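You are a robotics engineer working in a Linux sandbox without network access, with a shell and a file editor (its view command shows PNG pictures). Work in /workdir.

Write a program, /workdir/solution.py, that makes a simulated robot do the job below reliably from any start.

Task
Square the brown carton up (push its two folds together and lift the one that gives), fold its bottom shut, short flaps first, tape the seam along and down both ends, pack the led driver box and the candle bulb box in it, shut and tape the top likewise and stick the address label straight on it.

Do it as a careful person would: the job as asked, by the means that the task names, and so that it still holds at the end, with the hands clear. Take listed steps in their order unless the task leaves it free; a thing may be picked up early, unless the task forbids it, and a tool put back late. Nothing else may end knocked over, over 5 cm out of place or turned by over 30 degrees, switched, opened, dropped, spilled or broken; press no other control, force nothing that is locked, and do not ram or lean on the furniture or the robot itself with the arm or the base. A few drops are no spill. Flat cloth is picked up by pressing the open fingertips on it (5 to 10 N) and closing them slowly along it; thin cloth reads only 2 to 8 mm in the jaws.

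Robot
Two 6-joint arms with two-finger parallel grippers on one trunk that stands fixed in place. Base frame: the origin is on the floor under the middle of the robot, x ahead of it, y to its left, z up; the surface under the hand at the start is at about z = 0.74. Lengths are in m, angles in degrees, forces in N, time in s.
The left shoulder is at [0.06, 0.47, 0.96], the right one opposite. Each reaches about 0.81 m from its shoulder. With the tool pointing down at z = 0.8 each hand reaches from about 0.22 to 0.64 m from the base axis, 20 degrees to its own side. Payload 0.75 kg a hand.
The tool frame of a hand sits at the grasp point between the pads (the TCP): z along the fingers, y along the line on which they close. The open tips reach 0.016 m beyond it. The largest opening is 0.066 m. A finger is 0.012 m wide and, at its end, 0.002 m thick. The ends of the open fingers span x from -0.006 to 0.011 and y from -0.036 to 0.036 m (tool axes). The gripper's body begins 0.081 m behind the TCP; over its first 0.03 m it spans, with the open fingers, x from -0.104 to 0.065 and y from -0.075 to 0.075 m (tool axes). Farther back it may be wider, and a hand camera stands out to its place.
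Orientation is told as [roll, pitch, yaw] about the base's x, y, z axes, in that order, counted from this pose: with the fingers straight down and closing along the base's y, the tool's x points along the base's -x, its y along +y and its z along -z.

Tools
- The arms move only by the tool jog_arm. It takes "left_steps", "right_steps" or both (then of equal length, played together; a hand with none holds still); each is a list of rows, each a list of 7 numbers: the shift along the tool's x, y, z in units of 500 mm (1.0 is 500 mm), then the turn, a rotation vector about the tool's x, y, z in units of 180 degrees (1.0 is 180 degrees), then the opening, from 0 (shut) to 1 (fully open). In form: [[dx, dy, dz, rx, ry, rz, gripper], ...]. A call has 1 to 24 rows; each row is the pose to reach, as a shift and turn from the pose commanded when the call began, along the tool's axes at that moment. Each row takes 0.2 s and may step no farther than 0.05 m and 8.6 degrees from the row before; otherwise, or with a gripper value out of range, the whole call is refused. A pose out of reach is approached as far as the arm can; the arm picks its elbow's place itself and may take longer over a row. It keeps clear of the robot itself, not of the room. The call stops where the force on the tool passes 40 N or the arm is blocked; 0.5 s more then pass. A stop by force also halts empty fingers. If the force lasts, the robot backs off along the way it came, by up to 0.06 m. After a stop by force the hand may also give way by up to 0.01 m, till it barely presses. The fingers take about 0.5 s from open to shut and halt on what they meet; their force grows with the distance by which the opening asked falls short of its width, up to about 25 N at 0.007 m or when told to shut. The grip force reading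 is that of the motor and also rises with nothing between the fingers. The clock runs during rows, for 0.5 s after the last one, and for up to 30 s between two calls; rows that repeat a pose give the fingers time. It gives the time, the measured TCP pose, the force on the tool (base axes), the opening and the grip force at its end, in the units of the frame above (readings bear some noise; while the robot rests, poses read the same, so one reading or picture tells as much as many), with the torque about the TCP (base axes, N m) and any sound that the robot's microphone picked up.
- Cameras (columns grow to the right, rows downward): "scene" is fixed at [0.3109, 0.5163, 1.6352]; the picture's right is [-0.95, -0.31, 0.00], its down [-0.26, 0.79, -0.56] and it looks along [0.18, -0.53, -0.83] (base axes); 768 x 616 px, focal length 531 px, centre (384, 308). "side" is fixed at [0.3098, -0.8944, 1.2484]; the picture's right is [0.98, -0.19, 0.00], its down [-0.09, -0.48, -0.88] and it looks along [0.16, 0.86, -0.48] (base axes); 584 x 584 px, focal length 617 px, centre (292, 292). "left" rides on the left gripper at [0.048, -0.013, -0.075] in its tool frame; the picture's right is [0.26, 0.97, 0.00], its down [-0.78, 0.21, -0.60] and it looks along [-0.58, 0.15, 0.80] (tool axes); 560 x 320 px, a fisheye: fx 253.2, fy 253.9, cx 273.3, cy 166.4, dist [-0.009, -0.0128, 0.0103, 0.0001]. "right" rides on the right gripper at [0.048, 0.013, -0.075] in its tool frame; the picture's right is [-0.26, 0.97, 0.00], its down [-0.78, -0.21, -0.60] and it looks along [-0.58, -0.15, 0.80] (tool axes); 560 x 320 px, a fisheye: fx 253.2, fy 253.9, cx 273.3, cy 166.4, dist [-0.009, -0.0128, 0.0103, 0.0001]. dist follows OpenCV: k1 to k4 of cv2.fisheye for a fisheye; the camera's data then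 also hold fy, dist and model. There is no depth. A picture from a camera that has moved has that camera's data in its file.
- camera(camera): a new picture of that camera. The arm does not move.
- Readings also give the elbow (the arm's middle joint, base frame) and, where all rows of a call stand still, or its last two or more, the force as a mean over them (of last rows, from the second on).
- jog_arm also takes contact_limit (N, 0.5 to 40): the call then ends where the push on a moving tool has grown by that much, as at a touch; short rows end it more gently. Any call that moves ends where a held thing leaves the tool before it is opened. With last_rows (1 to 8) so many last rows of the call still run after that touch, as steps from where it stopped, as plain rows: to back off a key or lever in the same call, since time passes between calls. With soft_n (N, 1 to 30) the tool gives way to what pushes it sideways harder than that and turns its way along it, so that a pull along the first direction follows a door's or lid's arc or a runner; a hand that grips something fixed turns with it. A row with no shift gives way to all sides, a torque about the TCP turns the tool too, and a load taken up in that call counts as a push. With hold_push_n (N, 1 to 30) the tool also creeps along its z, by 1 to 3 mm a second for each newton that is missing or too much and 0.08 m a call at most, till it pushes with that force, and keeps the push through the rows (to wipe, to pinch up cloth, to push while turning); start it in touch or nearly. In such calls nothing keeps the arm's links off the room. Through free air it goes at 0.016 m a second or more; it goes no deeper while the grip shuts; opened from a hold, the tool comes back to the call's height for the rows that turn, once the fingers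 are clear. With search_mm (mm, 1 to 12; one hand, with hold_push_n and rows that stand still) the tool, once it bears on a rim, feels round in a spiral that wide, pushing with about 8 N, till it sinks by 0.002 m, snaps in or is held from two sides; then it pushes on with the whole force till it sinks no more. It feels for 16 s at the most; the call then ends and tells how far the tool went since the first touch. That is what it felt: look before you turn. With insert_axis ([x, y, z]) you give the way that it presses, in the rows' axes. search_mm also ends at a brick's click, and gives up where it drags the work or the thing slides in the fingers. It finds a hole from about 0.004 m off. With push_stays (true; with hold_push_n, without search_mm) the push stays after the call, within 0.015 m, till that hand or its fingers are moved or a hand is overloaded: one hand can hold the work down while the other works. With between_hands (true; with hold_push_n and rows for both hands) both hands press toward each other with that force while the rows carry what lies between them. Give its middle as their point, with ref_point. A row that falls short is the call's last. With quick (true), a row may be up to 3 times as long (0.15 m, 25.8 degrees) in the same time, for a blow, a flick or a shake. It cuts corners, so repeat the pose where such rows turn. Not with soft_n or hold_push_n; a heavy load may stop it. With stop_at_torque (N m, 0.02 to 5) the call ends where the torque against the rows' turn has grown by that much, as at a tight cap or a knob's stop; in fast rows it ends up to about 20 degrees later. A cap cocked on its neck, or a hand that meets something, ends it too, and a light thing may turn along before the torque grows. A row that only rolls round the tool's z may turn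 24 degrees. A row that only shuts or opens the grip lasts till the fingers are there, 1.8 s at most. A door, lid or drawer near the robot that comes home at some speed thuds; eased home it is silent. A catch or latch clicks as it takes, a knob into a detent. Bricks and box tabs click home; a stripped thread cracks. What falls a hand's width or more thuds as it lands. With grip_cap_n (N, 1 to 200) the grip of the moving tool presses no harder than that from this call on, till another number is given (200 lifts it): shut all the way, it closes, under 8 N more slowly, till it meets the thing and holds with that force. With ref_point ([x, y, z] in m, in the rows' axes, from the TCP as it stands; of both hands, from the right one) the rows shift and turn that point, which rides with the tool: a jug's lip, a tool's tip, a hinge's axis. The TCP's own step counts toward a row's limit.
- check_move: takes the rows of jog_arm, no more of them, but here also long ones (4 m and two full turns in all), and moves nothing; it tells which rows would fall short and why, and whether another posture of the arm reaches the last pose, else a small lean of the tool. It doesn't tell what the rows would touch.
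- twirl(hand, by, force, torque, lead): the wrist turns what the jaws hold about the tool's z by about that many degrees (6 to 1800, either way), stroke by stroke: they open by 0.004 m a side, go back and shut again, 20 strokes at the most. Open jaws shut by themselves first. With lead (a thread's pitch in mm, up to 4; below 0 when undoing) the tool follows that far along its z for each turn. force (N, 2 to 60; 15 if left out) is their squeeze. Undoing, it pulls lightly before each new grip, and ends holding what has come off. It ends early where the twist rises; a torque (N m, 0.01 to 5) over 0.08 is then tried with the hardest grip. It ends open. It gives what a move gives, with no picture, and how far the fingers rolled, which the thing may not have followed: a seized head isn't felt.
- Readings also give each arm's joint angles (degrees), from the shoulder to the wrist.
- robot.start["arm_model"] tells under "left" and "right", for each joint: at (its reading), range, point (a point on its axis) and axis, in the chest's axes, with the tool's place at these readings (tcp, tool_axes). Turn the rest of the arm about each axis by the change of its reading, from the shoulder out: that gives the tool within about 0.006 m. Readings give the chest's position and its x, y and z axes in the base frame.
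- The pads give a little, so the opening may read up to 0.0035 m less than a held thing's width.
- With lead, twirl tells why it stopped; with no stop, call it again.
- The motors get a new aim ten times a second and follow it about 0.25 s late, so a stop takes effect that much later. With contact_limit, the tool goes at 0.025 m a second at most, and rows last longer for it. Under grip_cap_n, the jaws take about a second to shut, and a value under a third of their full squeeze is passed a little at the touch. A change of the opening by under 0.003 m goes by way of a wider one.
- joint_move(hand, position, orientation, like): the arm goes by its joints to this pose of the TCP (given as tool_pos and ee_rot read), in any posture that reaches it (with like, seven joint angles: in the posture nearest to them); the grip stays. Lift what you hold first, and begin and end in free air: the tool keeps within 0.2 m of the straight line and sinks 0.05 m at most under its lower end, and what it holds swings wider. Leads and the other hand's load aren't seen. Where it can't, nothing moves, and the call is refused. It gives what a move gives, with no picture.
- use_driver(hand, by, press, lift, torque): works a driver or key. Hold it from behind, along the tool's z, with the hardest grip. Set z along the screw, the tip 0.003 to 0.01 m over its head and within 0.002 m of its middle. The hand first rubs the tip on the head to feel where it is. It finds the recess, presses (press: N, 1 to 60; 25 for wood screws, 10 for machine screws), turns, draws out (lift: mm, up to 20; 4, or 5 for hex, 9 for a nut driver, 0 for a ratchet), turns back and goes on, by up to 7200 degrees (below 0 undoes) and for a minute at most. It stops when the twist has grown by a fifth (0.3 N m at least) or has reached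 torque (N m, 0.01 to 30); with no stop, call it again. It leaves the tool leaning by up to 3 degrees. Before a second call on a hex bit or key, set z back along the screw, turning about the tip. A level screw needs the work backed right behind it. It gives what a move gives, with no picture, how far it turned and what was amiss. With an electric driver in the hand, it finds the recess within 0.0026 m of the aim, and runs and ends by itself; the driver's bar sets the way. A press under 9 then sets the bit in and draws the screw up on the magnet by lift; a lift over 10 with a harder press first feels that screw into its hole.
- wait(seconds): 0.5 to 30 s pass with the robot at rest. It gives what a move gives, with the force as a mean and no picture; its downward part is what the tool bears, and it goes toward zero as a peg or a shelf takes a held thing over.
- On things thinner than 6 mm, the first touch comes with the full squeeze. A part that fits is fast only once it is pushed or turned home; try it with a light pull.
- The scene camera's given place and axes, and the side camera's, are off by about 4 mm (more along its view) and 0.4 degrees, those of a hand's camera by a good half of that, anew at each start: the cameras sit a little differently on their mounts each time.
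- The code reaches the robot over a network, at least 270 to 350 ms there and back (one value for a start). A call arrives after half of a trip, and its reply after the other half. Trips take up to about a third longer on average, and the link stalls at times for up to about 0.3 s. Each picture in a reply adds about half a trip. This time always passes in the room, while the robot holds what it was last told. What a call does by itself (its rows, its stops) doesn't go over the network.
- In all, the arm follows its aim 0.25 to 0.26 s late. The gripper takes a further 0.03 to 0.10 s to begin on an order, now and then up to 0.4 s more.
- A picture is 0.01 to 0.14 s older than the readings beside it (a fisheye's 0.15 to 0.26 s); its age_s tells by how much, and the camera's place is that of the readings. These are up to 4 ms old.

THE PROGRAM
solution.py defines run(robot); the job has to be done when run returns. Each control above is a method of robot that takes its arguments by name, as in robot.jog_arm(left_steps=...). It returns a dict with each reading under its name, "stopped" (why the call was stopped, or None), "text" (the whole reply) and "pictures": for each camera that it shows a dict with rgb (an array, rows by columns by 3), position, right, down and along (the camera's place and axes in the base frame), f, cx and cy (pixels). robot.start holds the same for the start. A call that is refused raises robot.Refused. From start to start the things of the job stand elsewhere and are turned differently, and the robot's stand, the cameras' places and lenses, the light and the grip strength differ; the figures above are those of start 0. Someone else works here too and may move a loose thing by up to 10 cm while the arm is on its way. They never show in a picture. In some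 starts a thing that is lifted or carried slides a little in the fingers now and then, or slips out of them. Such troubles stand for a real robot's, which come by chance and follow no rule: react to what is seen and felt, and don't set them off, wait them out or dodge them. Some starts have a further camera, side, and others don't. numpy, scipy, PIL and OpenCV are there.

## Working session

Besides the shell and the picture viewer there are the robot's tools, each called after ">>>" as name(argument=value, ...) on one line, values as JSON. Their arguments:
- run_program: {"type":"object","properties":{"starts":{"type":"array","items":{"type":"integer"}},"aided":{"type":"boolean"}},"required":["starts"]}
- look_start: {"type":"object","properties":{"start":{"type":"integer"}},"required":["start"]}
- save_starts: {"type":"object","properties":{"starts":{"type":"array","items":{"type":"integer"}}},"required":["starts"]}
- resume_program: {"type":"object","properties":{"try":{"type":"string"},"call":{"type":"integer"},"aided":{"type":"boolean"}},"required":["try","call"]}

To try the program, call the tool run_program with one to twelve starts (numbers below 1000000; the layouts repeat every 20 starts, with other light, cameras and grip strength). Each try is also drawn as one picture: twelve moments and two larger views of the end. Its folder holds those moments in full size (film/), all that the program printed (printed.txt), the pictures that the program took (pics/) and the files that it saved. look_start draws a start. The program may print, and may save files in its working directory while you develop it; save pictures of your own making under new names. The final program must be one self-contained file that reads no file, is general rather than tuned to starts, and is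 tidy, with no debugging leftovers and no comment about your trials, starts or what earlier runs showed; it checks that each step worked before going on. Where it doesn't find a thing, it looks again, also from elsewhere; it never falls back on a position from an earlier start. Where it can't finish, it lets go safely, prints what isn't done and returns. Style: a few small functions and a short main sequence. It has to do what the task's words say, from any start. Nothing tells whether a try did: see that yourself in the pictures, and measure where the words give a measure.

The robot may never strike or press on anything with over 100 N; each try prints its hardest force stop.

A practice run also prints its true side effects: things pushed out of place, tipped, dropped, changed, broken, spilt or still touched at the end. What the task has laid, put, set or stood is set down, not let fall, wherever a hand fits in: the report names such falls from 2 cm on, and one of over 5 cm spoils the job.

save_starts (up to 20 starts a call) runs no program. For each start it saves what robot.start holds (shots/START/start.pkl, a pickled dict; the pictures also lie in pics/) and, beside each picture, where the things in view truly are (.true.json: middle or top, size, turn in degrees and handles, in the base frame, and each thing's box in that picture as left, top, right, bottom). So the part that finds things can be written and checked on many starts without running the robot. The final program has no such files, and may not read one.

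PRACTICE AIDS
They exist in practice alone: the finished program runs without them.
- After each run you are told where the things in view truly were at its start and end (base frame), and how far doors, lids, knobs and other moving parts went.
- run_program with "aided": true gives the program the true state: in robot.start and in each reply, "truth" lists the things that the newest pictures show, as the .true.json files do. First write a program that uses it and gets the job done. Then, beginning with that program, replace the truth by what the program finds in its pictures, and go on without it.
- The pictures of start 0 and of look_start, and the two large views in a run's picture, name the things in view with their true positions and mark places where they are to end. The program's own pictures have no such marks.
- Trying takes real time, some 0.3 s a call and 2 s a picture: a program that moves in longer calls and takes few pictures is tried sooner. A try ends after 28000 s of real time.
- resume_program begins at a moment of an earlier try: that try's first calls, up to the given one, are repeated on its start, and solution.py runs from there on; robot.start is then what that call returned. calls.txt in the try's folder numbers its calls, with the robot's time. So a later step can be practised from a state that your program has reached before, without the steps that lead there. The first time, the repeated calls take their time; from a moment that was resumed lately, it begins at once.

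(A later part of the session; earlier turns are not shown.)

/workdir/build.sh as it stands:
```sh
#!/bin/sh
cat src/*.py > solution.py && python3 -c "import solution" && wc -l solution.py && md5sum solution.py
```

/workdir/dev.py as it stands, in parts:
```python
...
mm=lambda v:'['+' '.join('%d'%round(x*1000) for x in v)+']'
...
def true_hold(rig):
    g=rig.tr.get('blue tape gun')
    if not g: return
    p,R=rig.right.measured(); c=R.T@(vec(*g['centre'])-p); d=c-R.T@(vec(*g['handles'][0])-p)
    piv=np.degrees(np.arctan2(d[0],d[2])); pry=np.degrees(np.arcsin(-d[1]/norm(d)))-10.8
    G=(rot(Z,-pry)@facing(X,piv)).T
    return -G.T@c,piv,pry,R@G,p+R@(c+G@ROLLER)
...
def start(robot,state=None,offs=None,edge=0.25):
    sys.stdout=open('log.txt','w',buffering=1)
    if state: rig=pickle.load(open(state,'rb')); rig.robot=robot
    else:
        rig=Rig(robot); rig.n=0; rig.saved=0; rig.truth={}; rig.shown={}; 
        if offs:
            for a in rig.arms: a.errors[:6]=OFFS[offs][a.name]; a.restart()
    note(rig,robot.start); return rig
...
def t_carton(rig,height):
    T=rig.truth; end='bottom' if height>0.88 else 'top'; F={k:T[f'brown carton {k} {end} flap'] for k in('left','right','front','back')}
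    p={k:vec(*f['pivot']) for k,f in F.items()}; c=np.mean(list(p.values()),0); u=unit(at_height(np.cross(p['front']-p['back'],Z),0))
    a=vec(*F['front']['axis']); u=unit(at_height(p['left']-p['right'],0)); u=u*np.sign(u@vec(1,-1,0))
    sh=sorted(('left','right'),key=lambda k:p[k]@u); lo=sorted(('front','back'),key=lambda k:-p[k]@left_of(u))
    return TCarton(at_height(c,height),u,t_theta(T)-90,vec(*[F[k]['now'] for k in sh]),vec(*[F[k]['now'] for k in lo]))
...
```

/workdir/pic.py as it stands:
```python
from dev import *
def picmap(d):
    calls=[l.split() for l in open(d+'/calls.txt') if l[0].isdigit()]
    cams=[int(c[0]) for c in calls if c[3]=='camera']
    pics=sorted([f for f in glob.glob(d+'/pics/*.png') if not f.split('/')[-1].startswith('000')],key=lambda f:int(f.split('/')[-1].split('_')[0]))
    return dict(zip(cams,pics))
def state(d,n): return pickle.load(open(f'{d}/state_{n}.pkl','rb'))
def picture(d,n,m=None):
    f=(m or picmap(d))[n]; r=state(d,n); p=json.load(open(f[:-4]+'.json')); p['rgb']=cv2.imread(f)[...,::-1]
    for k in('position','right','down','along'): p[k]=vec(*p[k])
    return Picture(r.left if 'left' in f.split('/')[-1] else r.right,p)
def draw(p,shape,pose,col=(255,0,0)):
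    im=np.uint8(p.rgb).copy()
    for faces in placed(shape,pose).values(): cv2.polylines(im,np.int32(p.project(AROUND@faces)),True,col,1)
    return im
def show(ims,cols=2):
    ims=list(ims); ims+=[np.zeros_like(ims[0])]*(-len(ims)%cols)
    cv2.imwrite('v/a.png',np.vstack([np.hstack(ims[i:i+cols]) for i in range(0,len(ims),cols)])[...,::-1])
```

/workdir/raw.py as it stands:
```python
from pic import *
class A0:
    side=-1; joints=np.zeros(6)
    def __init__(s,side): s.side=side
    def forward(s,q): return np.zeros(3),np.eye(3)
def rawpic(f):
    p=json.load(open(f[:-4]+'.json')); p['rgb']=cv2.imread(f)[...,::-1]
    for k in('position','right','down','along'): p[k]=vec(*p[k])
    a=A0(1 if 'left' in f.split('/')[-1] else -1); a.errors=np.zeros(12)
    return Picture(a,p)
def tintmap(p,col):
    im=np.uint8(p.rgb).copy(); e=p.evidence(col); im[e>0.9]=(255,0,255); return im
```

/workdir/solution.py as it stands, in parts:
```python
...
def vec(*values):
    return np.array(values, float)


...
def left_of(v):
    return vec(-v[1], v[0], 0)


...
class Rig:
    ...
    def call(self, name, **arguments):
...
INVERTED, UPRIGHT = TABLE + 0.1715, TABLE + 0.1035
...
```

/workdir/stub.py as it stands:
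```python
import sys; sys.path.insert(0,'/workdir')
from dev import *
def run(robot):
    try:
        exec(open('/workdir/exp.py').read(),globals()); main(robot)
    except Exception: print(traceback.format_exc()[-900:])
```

View /workdir/runs/106_start312/film.png

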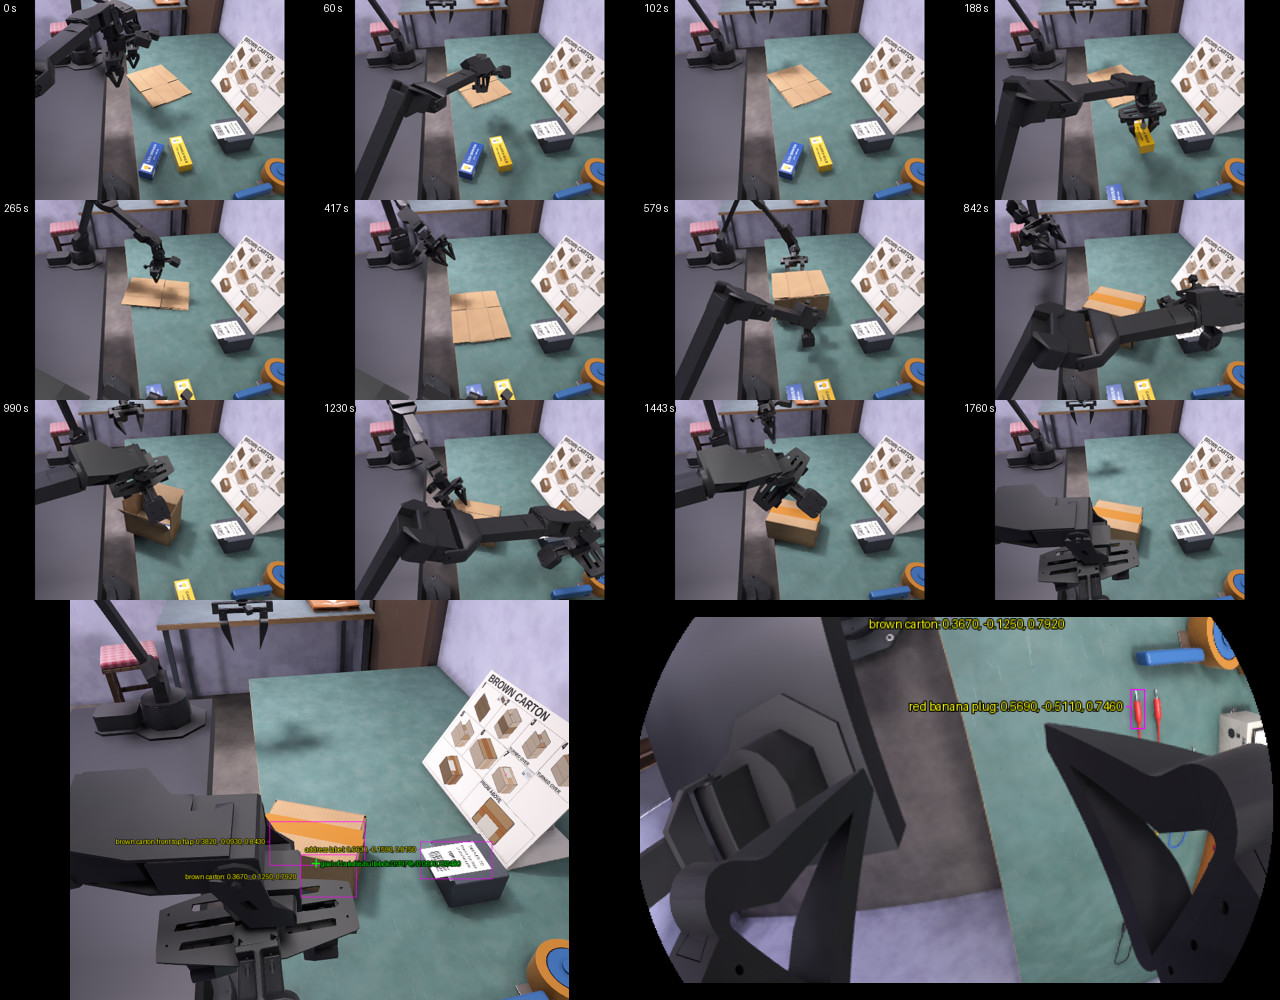

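```bash
cd /workdir; awk '$1>=430 && $1<=600' runs/106_start312/calls.txt | awk '{printf "%s:%s:%s ", $1,$2,substr($4,1,3)} END{print ""}'; ls runs/106_start312/pics | wc -l; grep -i stop runs/106_start31[24]/calls.txt | head
```

```text
430:1111.8:jog 431:1113.5:jog 432:1114.8:jog 433:1116.2:jog 434:1119.3:jog 435:1120.7:jog 436:1124.5:jog 437:1125.9:jog 438:1127.9:jog 439:1131.3:jog 440:1132.7:jog 441:1136.5:jog 442:1137.9:jog 443:1140.3:jog 444:1145.9:jog 445:1147.9:jog 446:1148.2:cam 447:1148.7:cam 448:1153.3:jog 449:1153.5:cam 450:1157.7:jog 451:1157.9:cam 452:1158.4:cam 453:1165.7:jog 454:1171.2:jog 455:1173.1:jog 456:1175.1:jog 457:1177.5:jog 458:1179.1:jog 459:1181.1:jog 460:1186.8:jog 461:1192.5:jog 462:1193.7:jog 463:1194.0:cam 464:1194.4:cam 465:1201.7:jog 466:1207.3:jog 467:1212.1:jog 468:1213.3:jog 469:1215.5:jog 470:1218.7:jog 471:1220.3:jog 472:1223.3:jog 473:1223.6:cam 474:1230.4:jog 475:1232.0:jog 476:1232.3:cam 477:1235.3:jog 478:1238.9:jog 479:1244.5:jog 480:1246.5:jog 481:1247.9:jog 482:1248.2:cam 483:1253.0:jog 484:1254.4:jog 485:1254.6:cam 486:1257.2:jog 487:1258.8:jog 488:1259.8:jog 489:1261.2:jog 490:1262.6:jog 491:1264.0:jog 492:1267.3:jog 493:1268.5:jog 494:1269.7:jog 495:1271.5:jog 496:1273.7:jog 497:1279.3:jog 498:1281.4:jog 499:1283.8:jog 500:1284.1:cam 501:1286.6:jog 502:1288.8:jog 503:1290.4:jog 504:1291.8:jog 505:1294.6:jog 506:1297.0:jog 507:1298.7:jog 508:1299.9:jog 509:1301.3:jog 510:1302.7:jog 511:1305.1:jog 512:1306.5:jog 513:1307.9:jog 514:1309.3:jog 515:1310.7:jog 516:1312.1:jog 517:1313.5:jog 518:1316.3:jog 519:1318.6:jog 520:1320.1:jog 521:1322.3:jog 522:1324.1:jog 523:1329.9:jog 524:1333.1:jog 525:1336.3:jog 526:1338.3:jog 527:1340.1:jog 528:1342.0:jog 529:1347.6:jog 530:1353.2:jog 531:1358.4:jog 532:1358.7:cam 533:1359.2:cam 534:1366.2:jog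 535:1371.8:jog 536:1373.8:jog 537:1374.1:cam 538:1374.5:cam 539:1376.1:jog 540:1377.7:jog 541:1378.7:jog 542:1380.1:jog 543:1381.7:jog 544:1382.9:jog 545:1388.5:jog 546:1394.1:jog 547:1396.5:jog 548:1396.8:cam 549:1397.2:cam 550:1404.5:jog 551:1410.1:jog 552:1414.9:jog 553:1416.1:jog 554:1418.3:jog 555:1421.6:jog 556:1423.0:jog 557:1424.5:jog 558:1426.6:jog 559:1428.4:jog 560:1430.0:jog 561:1432.0:jog 562:1437.6:jog 563:1443.3:jog 564:1448.5:jog 565:1449.5:joi 566:1449.8:cam 567:1450.2:cam 568:1457.5:jog 569:1463.1:jog 570:1465.1:jog 571:1465.4:cam 572:1465.8:cam 573:1467.4:jog 574:1469.0:jog 575:1470.0:jog 576:1471.4:jog 577:1473.0:jog 578:1474.0:jog 579:1479.6:jog 580:1485.3:jog 581:1487.8:jog 582:1488.1:cam 583:1488.6:cam 584:1495.8:jog 585:1501.4:jog 586:1506.2:jog 587:1507.4:jog 588:1509.6:jog 589:1512.8:jog 590:1514.4:jog 591:1517.4:jog 592:1517.7:cam 593:1524.7:jog 594:1526.2:jog 595:1526.5:cam 596:1529.5:jog 597:1533.2:jog 598:1538.8:jog 599:1540.8:jog 600:1542.2:jog 
280
```

```bash
cd /workdir && cat > t312.py <<'E'
from raw import *
d='runs/106_start312'; m=picmap(d)
ims=[cv2.resize(cv2.imread(m[n])[...,::-1],None,fx=1.25,fy=1.25,interpolation=cv2.INTER_CUBIC) for n in map(int,sys.argv[1:])]
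show(ims)
E
python3 t312.py 532 533 537 538 571 572
```

```text
(no output)
```

View /workdir/v/a.png

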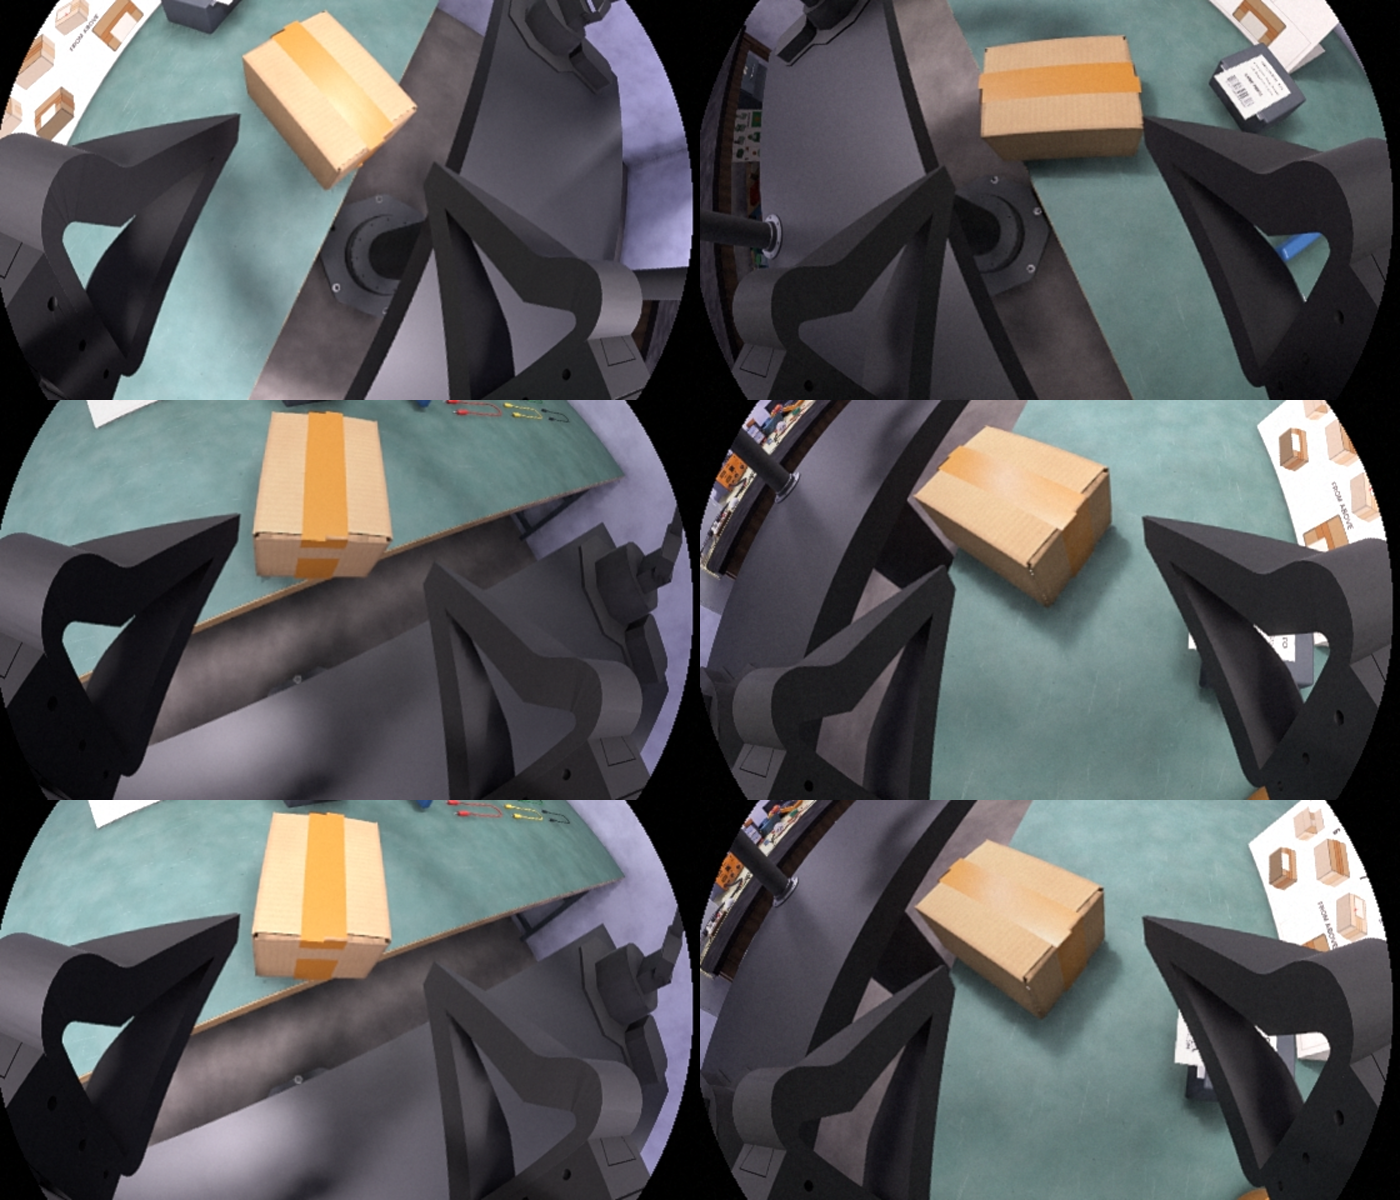

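```bash
cd /workdir && ls -la runs/106_start312 | head -20; sed -n '499,520p' runs/106_start312/calls.txt; for s in 313 314 315 316 317 318 319 320 321 322 323; do python3 - $s <<'E'
import sys,re
L=[l.split() for l in open(f'/workdir/runs/106_start{sys.argv[1]}/calls.txt') if l[0].isdigit()]
s=''.join('c' if l[3]=='camera' else 'j' for l in L)
print(sys.argv[1],[(m.start()+1,len(m.group(1))) for m in re.finditer(r'cj{13,20}c(j{20,40})cc',s)])
E
done
```

```text
total 1364
drwxr-xr-x   4 agent agent    4096 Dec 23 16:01 .
drwxr-xr-x 193 agent agent    4096 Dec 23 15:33 ..
-rw-r--r--   1 agent agent   13719 Jan  1  1970 calls.txt
drwxr-xr-x   2 agent agent    4096 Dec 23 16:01 film
-rw-r--r--   1 agent agent 1265325 Jan  1  1970 film.png
drwxr-xr-x   2 agent agent   12288 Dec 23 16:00 pics
-rw-r--r--   1 agent agent     516 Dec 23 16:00 printed.txt
-rw-r--r--   1 agent agent   82108 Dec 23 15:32 solution.py
499 1283.8 s jog_arm
500 1284.1 s camera
501 1286.6 s jog_arm
502 1288.8 s jog_arm
503 1290.4 s jog_arm
504 1291.8 s jog_arm
505 1294.6 s jog_arm
506 1297.0 s jog_arm
507 1298.7 s jog_arm
508 1299.9 s jog_arm
509 1301.3 s jog_arm
510 1302.7 s jog_arm
511 1305.1 s jog_arm
512 1306.5 s jog_arm
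513 1307.9 s jog_arm
514 1309.3 s jog_arm
515 1310.7 s jog_arm
516 1312.1 s jog_arm
517 1313.5 s jog_arm
518 1316.3 s jog_arm
519 1318.6 s jog_arm
520 1320.1 s jog_arm
313 [(247, 28), (452, 24)]
314 [(320, 28), (525, 27)]
315 [(280, 28), (485, 26)]
316 [(235, 28), (442, 27)]
317 [(277, 28), (482, 27)]
318 [(249, 29), (457, 27)]
319 [(239, 28), (445, 27)]
320 [(238, 26), (440, 27)]
321 [(258, 28), (463, 27)]
322 [(234, 28), (440, 28)]
323 [(270, 28), (475, 28)]
```

```bash
cd /workdir && cat > t312.py <<'E'
from raw import *
d='runs/'+sys.argv[1]; m=picmap(d)
ims=[cv2.imread(m[n])[...,::-1] for n in map(int,sys.argv[2:])]
show(ims)
E
python3 t312.py 106_start312 476 482 485 500; ls runs/106_start312/film; cat ro.py
```

```text
00_0s.png
01_60s.png
02_102s.png
03_188s.png
04_265s.png
05_417s.png
06_579s.png
07_842s.png
08_990s.png
09_1230s.png
10_1443s.png
11_1760s.png
from dev import *
d=glob.glob(f'runs/{sys.argv[1]}*')[0]; C={int(l.split()[0]):l.split()[3] for l in open(d+'/calls.txt') if l[0].isdigit()}; last=''
for n in range(int(sys.argv[2]),int(sys.argv[3])+1):
    f=f'{d}/state_{n}.pkl'
    if not os.path.exists(f) or C.get(n)=='camera': continue
    r=pickle.load(open(f,'rb')); a=r.right; t=true_hold(r); p,R=a.measured()
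    if not t or not r.hold: continue
    tip,piv,pry,G,ro=t; h=r.hold; tp,ax=a.aim()[:2]
    want=tp+ax@facing(X,h.pivot).T@rot(Z,h.pry)@(ROLLER-h.tip); c=t_carton(r,INVERTED if r.truth['brown carton']['centre'][2]>0.83 else UPRIGHT)
    e=c.centre+0.1037*c.u+0.0037*Z; w=-c.u; rl=lambda p:vec((p-e)@w,(p-e)@left_of(w),(p-e)[2])
    snd=' '.join(l[6:] for l in r.last['text'].split('\n') if l.startswith('heard'))
    print(n,f"ro{mm(rl(ro))} aim{mm(rl(want))} piv{piv:.0f}/{h.pivot:.0f} pry{pry:.1f}/{h.pry:.1f} al{-np.degrees(np.arctan2(G[2,0],G[2,1])):.0f} w{a.width*1e3:.1f} g{r.last['right_gripper_force']:.0f} c{mm(c.centre[:2])}{yaw_of(c.u):.0f} L{mm(c.longs/1e3)}{snd}")
```

View /workdir/v/a.png

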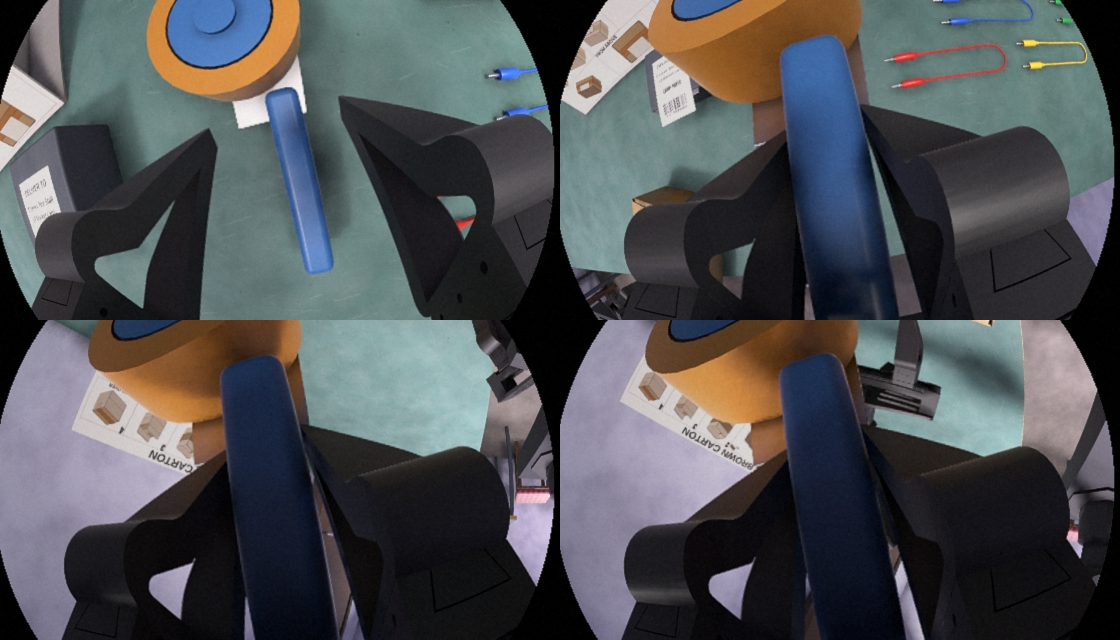

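```bash
cd /workdir; cat > exp.py <<'E'
def main(robot):
    rig=start(robot)
    print(robot.start['text'][:900])
    for c in ('scene','side','left','right'):
        try: rig.call('camera',camera=c)
        except Exception as e: print(e)
    for k,v in rig.truth.items():
        if 'gun' in k or k=='brown carton' or 'top flap' in k or 'tape' in k: print(k,v)
    rig.tr=rig.truth
    tip,piv,pry,G,ro=true_hold(rig); c=t_carton(rig,UPRIGHT); e=c.centre-0.1037*c.u+0.0037*Z; w=-c.u
    print('roller',mm(vec((ro-e)@w,(ro-e)@left_of(w),(ro-e)[2])),'piv',piv,'pry',pry,'al',-np.degrees(np.arctan2(G[2,0],G[2,1])),'tip',mm(tip),c)
E
cp stub.py solution.py
```

```text
(no output)
```

>>> resume_program(try="106_start312", call=510, aided=true)

```text
start 312: the program ran to its end; ended at 1305 s after 4 calls; force stops 0; side effects: order back top is still touched; order gun is still touched; picture: runs/107_start312/film.png
truly, at the start (base frame, m): brown carton middle [0.481, 0.231, 0.742], turned 110.0 degrees; led driver box middle [0.354, -0.21, 0.76], turned 61.0 degrees; brown carton inside top [0.523, 0.247, 0.813], turned 110.0 degrees; candle bulb box middle [0.464, -0.198, 0.76], turned -86.0 degrees; address label middle [0.663, -0.159, 0.815], turned -88.0 degrees; brown carton left top flap middle [0.414, 0.174, 0.748], turned to 0.0 degrees (shut 90.0, open 0.0); brown carton front top flap middle [0.4, 0.201, 0.742], turned to 0.0 degrees (shut 90.0, open 0.0); brown carton left wall middle [0.492, 0.203, 0.748], turned to 2.0 degrees (shut 90.0, open 0.0); brown carton back top flap middle [0.352, 0.332, 0.751], turned to 0.0 degrees (shut 90.0, open 0.0); brown carton right top flap middle [0.345, 0.362, 0.744], turned to -0.0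 degrees (shut 90.0, open 0.0); brown carton back wall middle [0.432, 0.362, 0.751], turned to 178.0 degrees (shut 90.0, open 0.0); brown carton left bottom flap middle [0.569, 0.232, 0.748], turned to 0.0 degrees (shut 90.0, open 0.0); brown carton front bottom flap middle [0.562, 0.261, 0.742], turned to 0.0 degrees (shut 90.0, open 0.0); brown carton right wall middle [0.422, 0.391, 0.744], turned to 2.0 degrees (shut 90.0, open 0.0); brown carton back bottom flap middle [0.513, 0.392, 0.751], turned to 0.0 degrees (shut 90.0, open 0.0); brown carton right bottom flap middle [0.499, 0.419, 0.744], turned to -0.0 degrees (shut 90.0, open 0.0)
truly, at the end (base frame, m): brown carton middle [0.361, -0.114, 0.792], turned 155.0 degrees; address label middle [0.663, -0.159, 0.815], turned -88.0 degrees; brown carton back top flap middle [0.401, -0.014, 0.843], turned to 90.4 degrees (shut 90.0, open 0.0); brown carton back wall middle [0.416, 0.018, 0.792], turned to 92.8 degrees (shut 90.0, open 0.0); blue tape gun middle [0.199, 0.046, 0.934], turned -29.0 degrees; brown carton left top flap middle [0.448, -0.078, 0.839], turned to 90.0 degrees (shut 90.0, open 0.0); brown carton right top flap middle [0.329, -0.019, 0.836], turned to 94.1 degrees (shut 90.0, open 0.0); brown carton front top flap middle [0.376, -0.082, 0.843], turned to 90.2 degrees (shut 90.0, open 0.0); brown carton back bottom flap middle [0.401, -0.014, 0.742], turned to 90.1 degrees (shut 90.0, open 0.0); brown carton left wall middle [0.481, -0.091, 0.792], turned to 87.2 degrees (shut 90.0, open 0.0); brown carton right wall middle [0.296, -0.005, 0.792], turned to 87.2 degrees (shut 90.0, open 0.0); label feeder middle [0.689, -0.158, 0.777], turned -88.0 degrees
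truly, parts that move: brown carton left top flap turns from 90 (shut) to 0 (open) degrees: 0 at the start, 0 to 97.8 on the way, 90 at the end; brown carton front top flap turns from 90 (shut) to 0 (open) degrees: 0 at the start, -67.4 to 90.4 on the way, 90.2 at the end; brown carton left wall turns from 90 (shut) to 0 (open) degrees: 2 at the start, 2 to 135 on the way, 87.2 at the end; brown carton back top flap turns from 90 (shut) to 0 (open) degrees: 0 at the start, -69.2 to 90.5 on the way, 90.4 at the end; brown carton right top flap turns from 90 (shut) to 0 (open) degrees: -0 at the start, -0 to 172 on the way, 94.1 at the end; brown carton back wall turns from 90 (shut) to 0 (open) degrees: 178 at the start, 45 to 178 on the way, 92.8 at the end; brown carton left bottom flap turns from 90 (shut) to 0 (open) degrees: 0 at the start, 0 to 172 on the way, 89.9 at the end; brown carton front bottom flap turns from 90 (shut) to 0 (open) degrees: 0 at the start, -4.6 to 91 on the way, 90.1 at the end
```

```bash
cd /workdir && ./build.sh; cat runs/107_start312/log.txt | cut -c1-300; ls runs/107_start312/pics
```

```text
1710 solution.py
3b34600f91be5a69fb8e03306a92e035  solution.py
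time: 1302.7
left_tool_pos: [0.4262, 0.006, 0.8707]
left_ee_rot: [-1.7, -54.7, -109.9]
left_ft_force: [-1.3, 0.7, 27.7]
left_ft_torque: [-0.08, 0.16, -0.06]
left_grip_width: 0.0459
left_gripper_force: 0.9
left_joint angles: [36.2, 47.3, 0.0, 69.1, 61.6, 64.1, -104.0]
left_elbow: [0.2708, 0.316, 1.1198]
right_tool_pos: [0.1641, 0.0686, 0.9268]
right_ee_rot: [-77.3, -4.2, 98.0]
right_ft_force: [0.8, -6.2, 5.0]
right_ft_torque: [-0.38, -0.75, -0.25]
right_grip_width: 0.0219
right_gripper_force: 32.9
right_joint angles: [99.9, 46.3, 0.0, 74.4, -78.6, 84.3, 34.5]
right_elbow: [0.0161, -0.216, 1.124]
right joints allow a turn about the tool's z of: [130.0, -210.0]
chest position: [-0.0004, -0.0, 0.96]
chest axes: [[1.0, 0.0, 0.0004], [0.0, 1.0, 0.0], [-0.0004, 0.0, 1.0]]
brown carton {'name': 'brown carton', 'centre': [0.361, -0.114, 0.792], 'size': [0.2, 0.101, 0.004], 'yaw': 155.0, 'tilt': 90, 'foot_top_z': [0.742, 0.843]}
brown carton back top flap {'name': 'brown carton back top flap', 'centre': [0.401, -0.014, 0.843], 'handles': [[0.389, -0.039, 0.842]], 'moves': 'turns', 'axis': [0.91, -0.42, 0.0], 'pivot': [0.416, 0.018, 0.843], 'now': 90.4, 'shut_open': [90.0, 0.0]}
blue tape gun {'name': 'blue tape gun', 'centre': [0.199, 0.046, 0.934], 'size': [0.307, 0.125, 0.058], 'yaw': -29.0, 'tilt': 88, 'foot_top_z': [0.841, 1.028], 'handles': [[0.116, 0.091, 0.936]]}
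brown carton left top flap {'name': 'brown carton left top flap', 'centre': [0.448, -0.078, 0.839], 'handles': [[0.423, -0.067, 0.839]], 'moves': 'turns', 'axis': [-0.38, -0.93, 0.0], 'pivot': [0.481, -0.091, 0.839], 'now': 90.0, 'shut_open': [90.0, 0.0]}
brown carton right top flap {'name': 'brown carton right top flap', 'centre': [0.329, -0.019, 0.836], 'handles': [[0.354, -0.029, 0.835]], 'moves': 'turns', 'axis': [0.38, 0.93, 0.0], 'pivot': [0.296, -0.005, 0.839], 'now': 94.1, 'shut_open': [90.0, 0.0]}
brown carton front top flap {'name': 'brown carton front top flap', 'centre': [0.376, -0.082, 0.843], 'handles': [[0.388, -0.057, 0.843]], 'moves': 'turns', 'axis': [-0.91, 0.42, 0.0], 'pivot': [0.361, -0.114, 0.843], 'now': 90.2, 'shut_open': [90.0, 0.0]}
roller [-19 8 9] piv 37.398532372674296 pry 0.6563815597781435 al 12.01703328498144 tip [-27 -15 -14] TCarton(centre=array([ 0.3885, -0.048 ,  0.8435]), u=array([ 0.9068, -0.4215,  0.    ]), skew=-2.799999999999997, shorts=array([94.1, 90. ]), longs=array([90.4, 90.2]))
569_scene.json
569_scene.png
570_side.json
570_side.png
571_left.json
571_left.png
572_right.json
572_right.png
```

```bash
cd /workdir; python3 -c "
import cv2,numpy as np
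d='runs/107_start312/pics/'
a=cv2.resize(cv2.imread(d+'569_scene.png'),(640,513)); b=cv2.resize(cv2.imread(d+'570_side.png'),(513,513)); b=np.pad(b,((0,0),(0,127),(0,0)))
l=cv2.resize(cv2.imread(d+'571_left.png'),(640,366)); r=cv2.resize(cv2.imread(d+'572_right.png'),(640,366))
cv2.imwrite('v/a.png',np.vstack([np.hstack([a,b]),np.hstack([l,r])]))"; grep hold runs/096_start10[29]/log.txt | cut -c1-200; grep -h hold runs/105_start111/log.txt | cut -c1-200
```

```text
runs/096_start102/log.txt:[229] hold [-42 -17 -17] 39 R[534 -488 1024] e[-1 1 -4] w21.6 c[327 -85 861] y-25 t90 bb91 bt-3 fb91 ft7 lb111 lw87 rb103 piv40 pry-0.6 al91 roller[691 -579 976] tip[-43 -18 
runs/096_start102/log.txt:[232] hold [-42 -17 -18] 39 R[448 -39 1123] e[0 3 -5] w21.6 piv39 pry-0.2 al69 roller[475 -72 939] tip[-44 -19 -17]
runs/096_start102/log.txt:[247] hold [-44 -17 -17] 39 R[341 11 1091] e[-4 1 -5] w21.9 c[328 -82 861] y-25 t90 bb91 fb91 ft4 lb105 lw87 rb103 piv40 pry2.3 al52 roller[414 -48 926] tip[-46 -18 -16]
runs/096_start102/log.txt:[435] hold [-42 -17 -15] 38 R[532 -490 1024] e[-2 0 -4] w21.6 c[329 -97 792] y159 t90 bb90 bt90 fb90 ft90 lb90 lt90 rb90 rt93 piv39 pry-1.2 al92 roller[683 -584 970] tip[-41 
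runs/096_start102/log.txt:[438] hold [-43 -17 -14] 38 R[436 -44 1058] e[-2 3 -1] w21.6 piv39 pry-0.3 al68 roller[466 -73 874] tip[-43 -18 -15]
runs/096_start102/log.txt:[453] hold [-42 -17 -15] 37 R[327 -6 1027] e[-2 -1 -2] w21.9 c[329 -97 792] y159 t90 bb90 bt90 ft90 lb90 lt90 lw87 rb90 rt93 piv39 pry2.0 al55 roller[395 -52 857] tip[-44 -18
runs/096_start109/log.txt:[261] hold [-37 -17 -21] 40 R[469 -381 1025] e[0 2 -3] w21.8 c[315 -109 861] y-22 t90 bb91 bt-2 fb91 ft5 lb111 lw87 rb107 piv40 pry-1.0 al91 roller[642 -416 976] tip[-37 -15 
runs/096_start109/log.txt:[264] hold [-38 -17 -20] 41 R[439 -54 1119] e[1 2 -4] w21.8 piv40 pry-0.9 al69 roller[462 -88 938] tip[-40 -18 -22]
runs/096_start109/log.txt:[279] hold [-41 -17 -18] 41 R[325 -13 1091] e[-5 0 -1] w21.8 c[316 -107 861] y-22 t90 bb91 fb91 lb109 lw87 rb107 piv40 pry1.0 al54 roller[393 -59 926] tip[-40 -17 -21]
runs/096_start109/log.txt:[498] hold [-40 -17 -20] 40 R[469 -383 1026] e[1 0 -2] w21.8 c[326 -97 792] y158 t90 bb90 bt90 fb90 ft90 lb90 lt90 rb90 rt95 piv40 pry-0.9 al91 roller[642 -422 974] tip[-40 -
runs/096_start109/log.txt:[501] hold [-42 -17 -19] 41 R[439 -43 1058] e[-3 1 1] w21.8 piv40 pry-0.1 al68 roller[467 -75 875] tip[-43 -17 -22]
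runs/096_start109/log.txt:[516] hold [-43 -17 -19] 42 R[328 0 1024] e[-5 0 -4] w22.1 c[326 -97 792] y158 t90 bb90 bt90 ft90 lb90 lt90 lw87 rb90 rt95 piv41 pry1.9 al54 roller[396 -50 856] tip[-43 -17 -
[244] hold [-39 -17 -20] 40 R[528 -409 1023] e[-3 0 -5] w21.8 c[316 -101 861] y-23 t90 bb91 fb91 ft5 lb110 lw87 rb106 piv40 pry-0.1 al90 roller[704 -437 968] tip[-41 -18 -18]
[247] hold [-40 -17 -18] 40 R[440 -49 1121] e[0 1 -3] w21.8 c[316 -101 861] y-23 t90 bb91 fb91 ft4 lb110 lw87 rb106 piv40 pry0.1 al68 roller[466 -83 942] tip[-40 -19 -19]
[262] hold [-40 -17 -19] 39 R[329 -3 1090] e[-4 0 -4] w21.8 c[317 -99 861] y-23 t90 bb91 fb91 lb106 lw87 rb106 piv40 pry1.5 al54 roller[397 -56 925] tip[-42 -18 -20]
[462] hold [-40 -17 -19] 40 R[530 -410 1024] e[-1 1 -4] w21.7 c[328 -97 792] y158 t90 bb90 bt90 fb90 ft90 lb90 lt90 rb90 rt94 piv39 pry0.2 al90 roller[707 -438 967] tip[-43 -17 -17]
[465] hold [-43 -17 -18] 41 R[441 -41 1058] e[-1 2 0] w21.7 piv40 pry-0.6 al69 roller[468 -72 874] tip[-43 -19 -19]
[480] hold [-41 -17 -19] 39 R[329 3 1024] e[-3 2 -4] w22.0 c[328 -97 792] y158 t90 bb90 bt90 ft90 lb90 lt90 lw87 rb90 rt94 piv40 pry2.3 al55 roller[397 -46 856] tip[-43 -18 -20]
```

View /workdir/v/a.png

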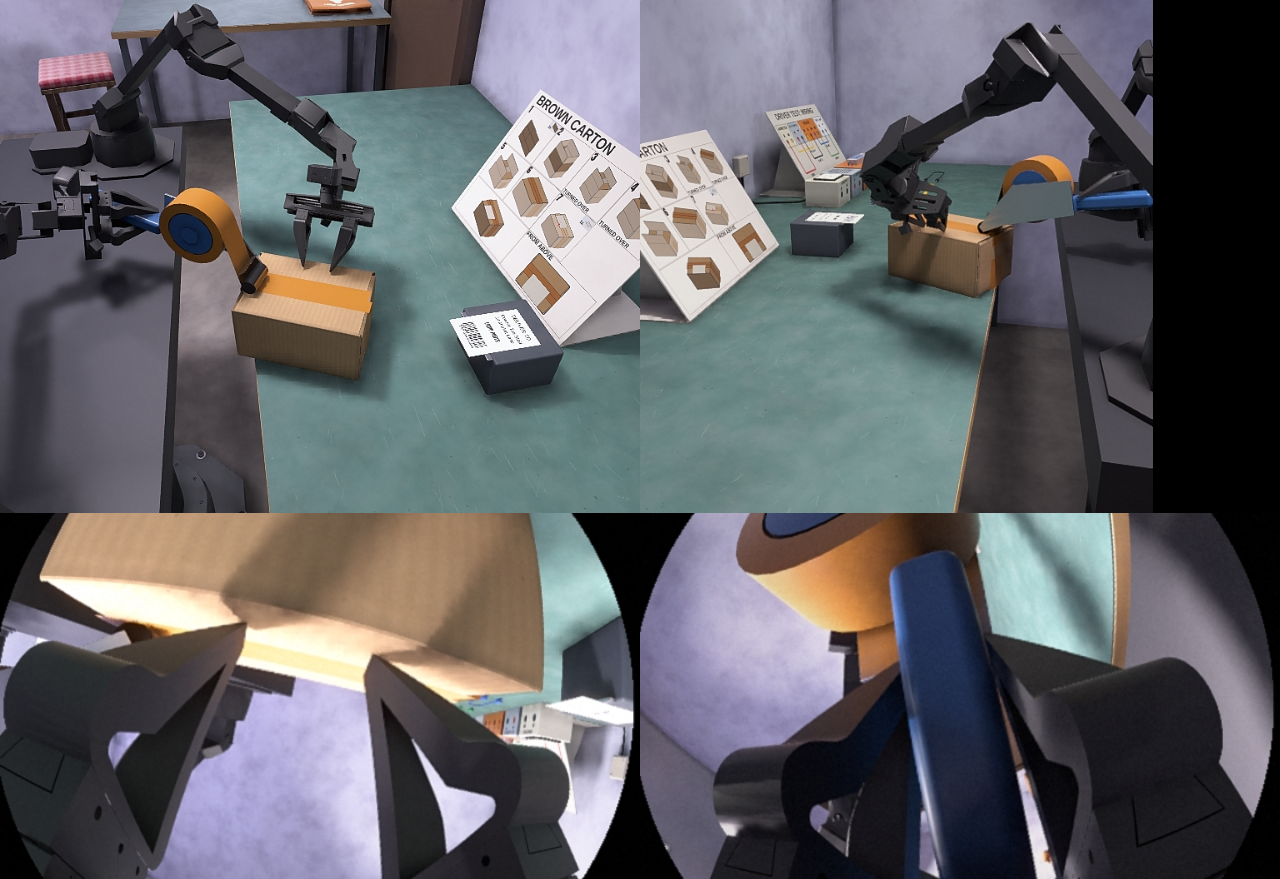

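```bash
cd /workdir && md5sum solution.py solution_092.py && wc -l solution.py && ls runs | tail -20 && ls runs/106_start313 && ls runs/106_start313/film && cat t312.py
```

```text
3b34600f91be5a69fb8e03306a92e035  solution.py
3b34600f91be5a69fb8e03306a92e035  solution_092.py
1710 solution.py
099_start109
100_start235
101_start111
102_start109
103_start111
104_start109
105_start111
106_start312
106_start313
106_start314
106_start315
106_start316
106_start317
106_start318
106_start319
106_start320
106_start321
106_start322
106_start323
107_start312
calls.txt
film
film.png
pics
printed.txt
solution.py
00_0s.png
01_46s.png
02_101s.png
03_154s.png
04_241s.png
05_338s.png
06_523s.png
07_726s.png
08_902s.png
09_1057s.png
10_1303s.png
11_1482s.png
from raw import *
d='runs/'+sys.argv[1]; m=picmap(d)
ims=[cv2.imread(m[n])[...,::-1] for n in map(int,sys.argv[2:])]
show(ims)
```

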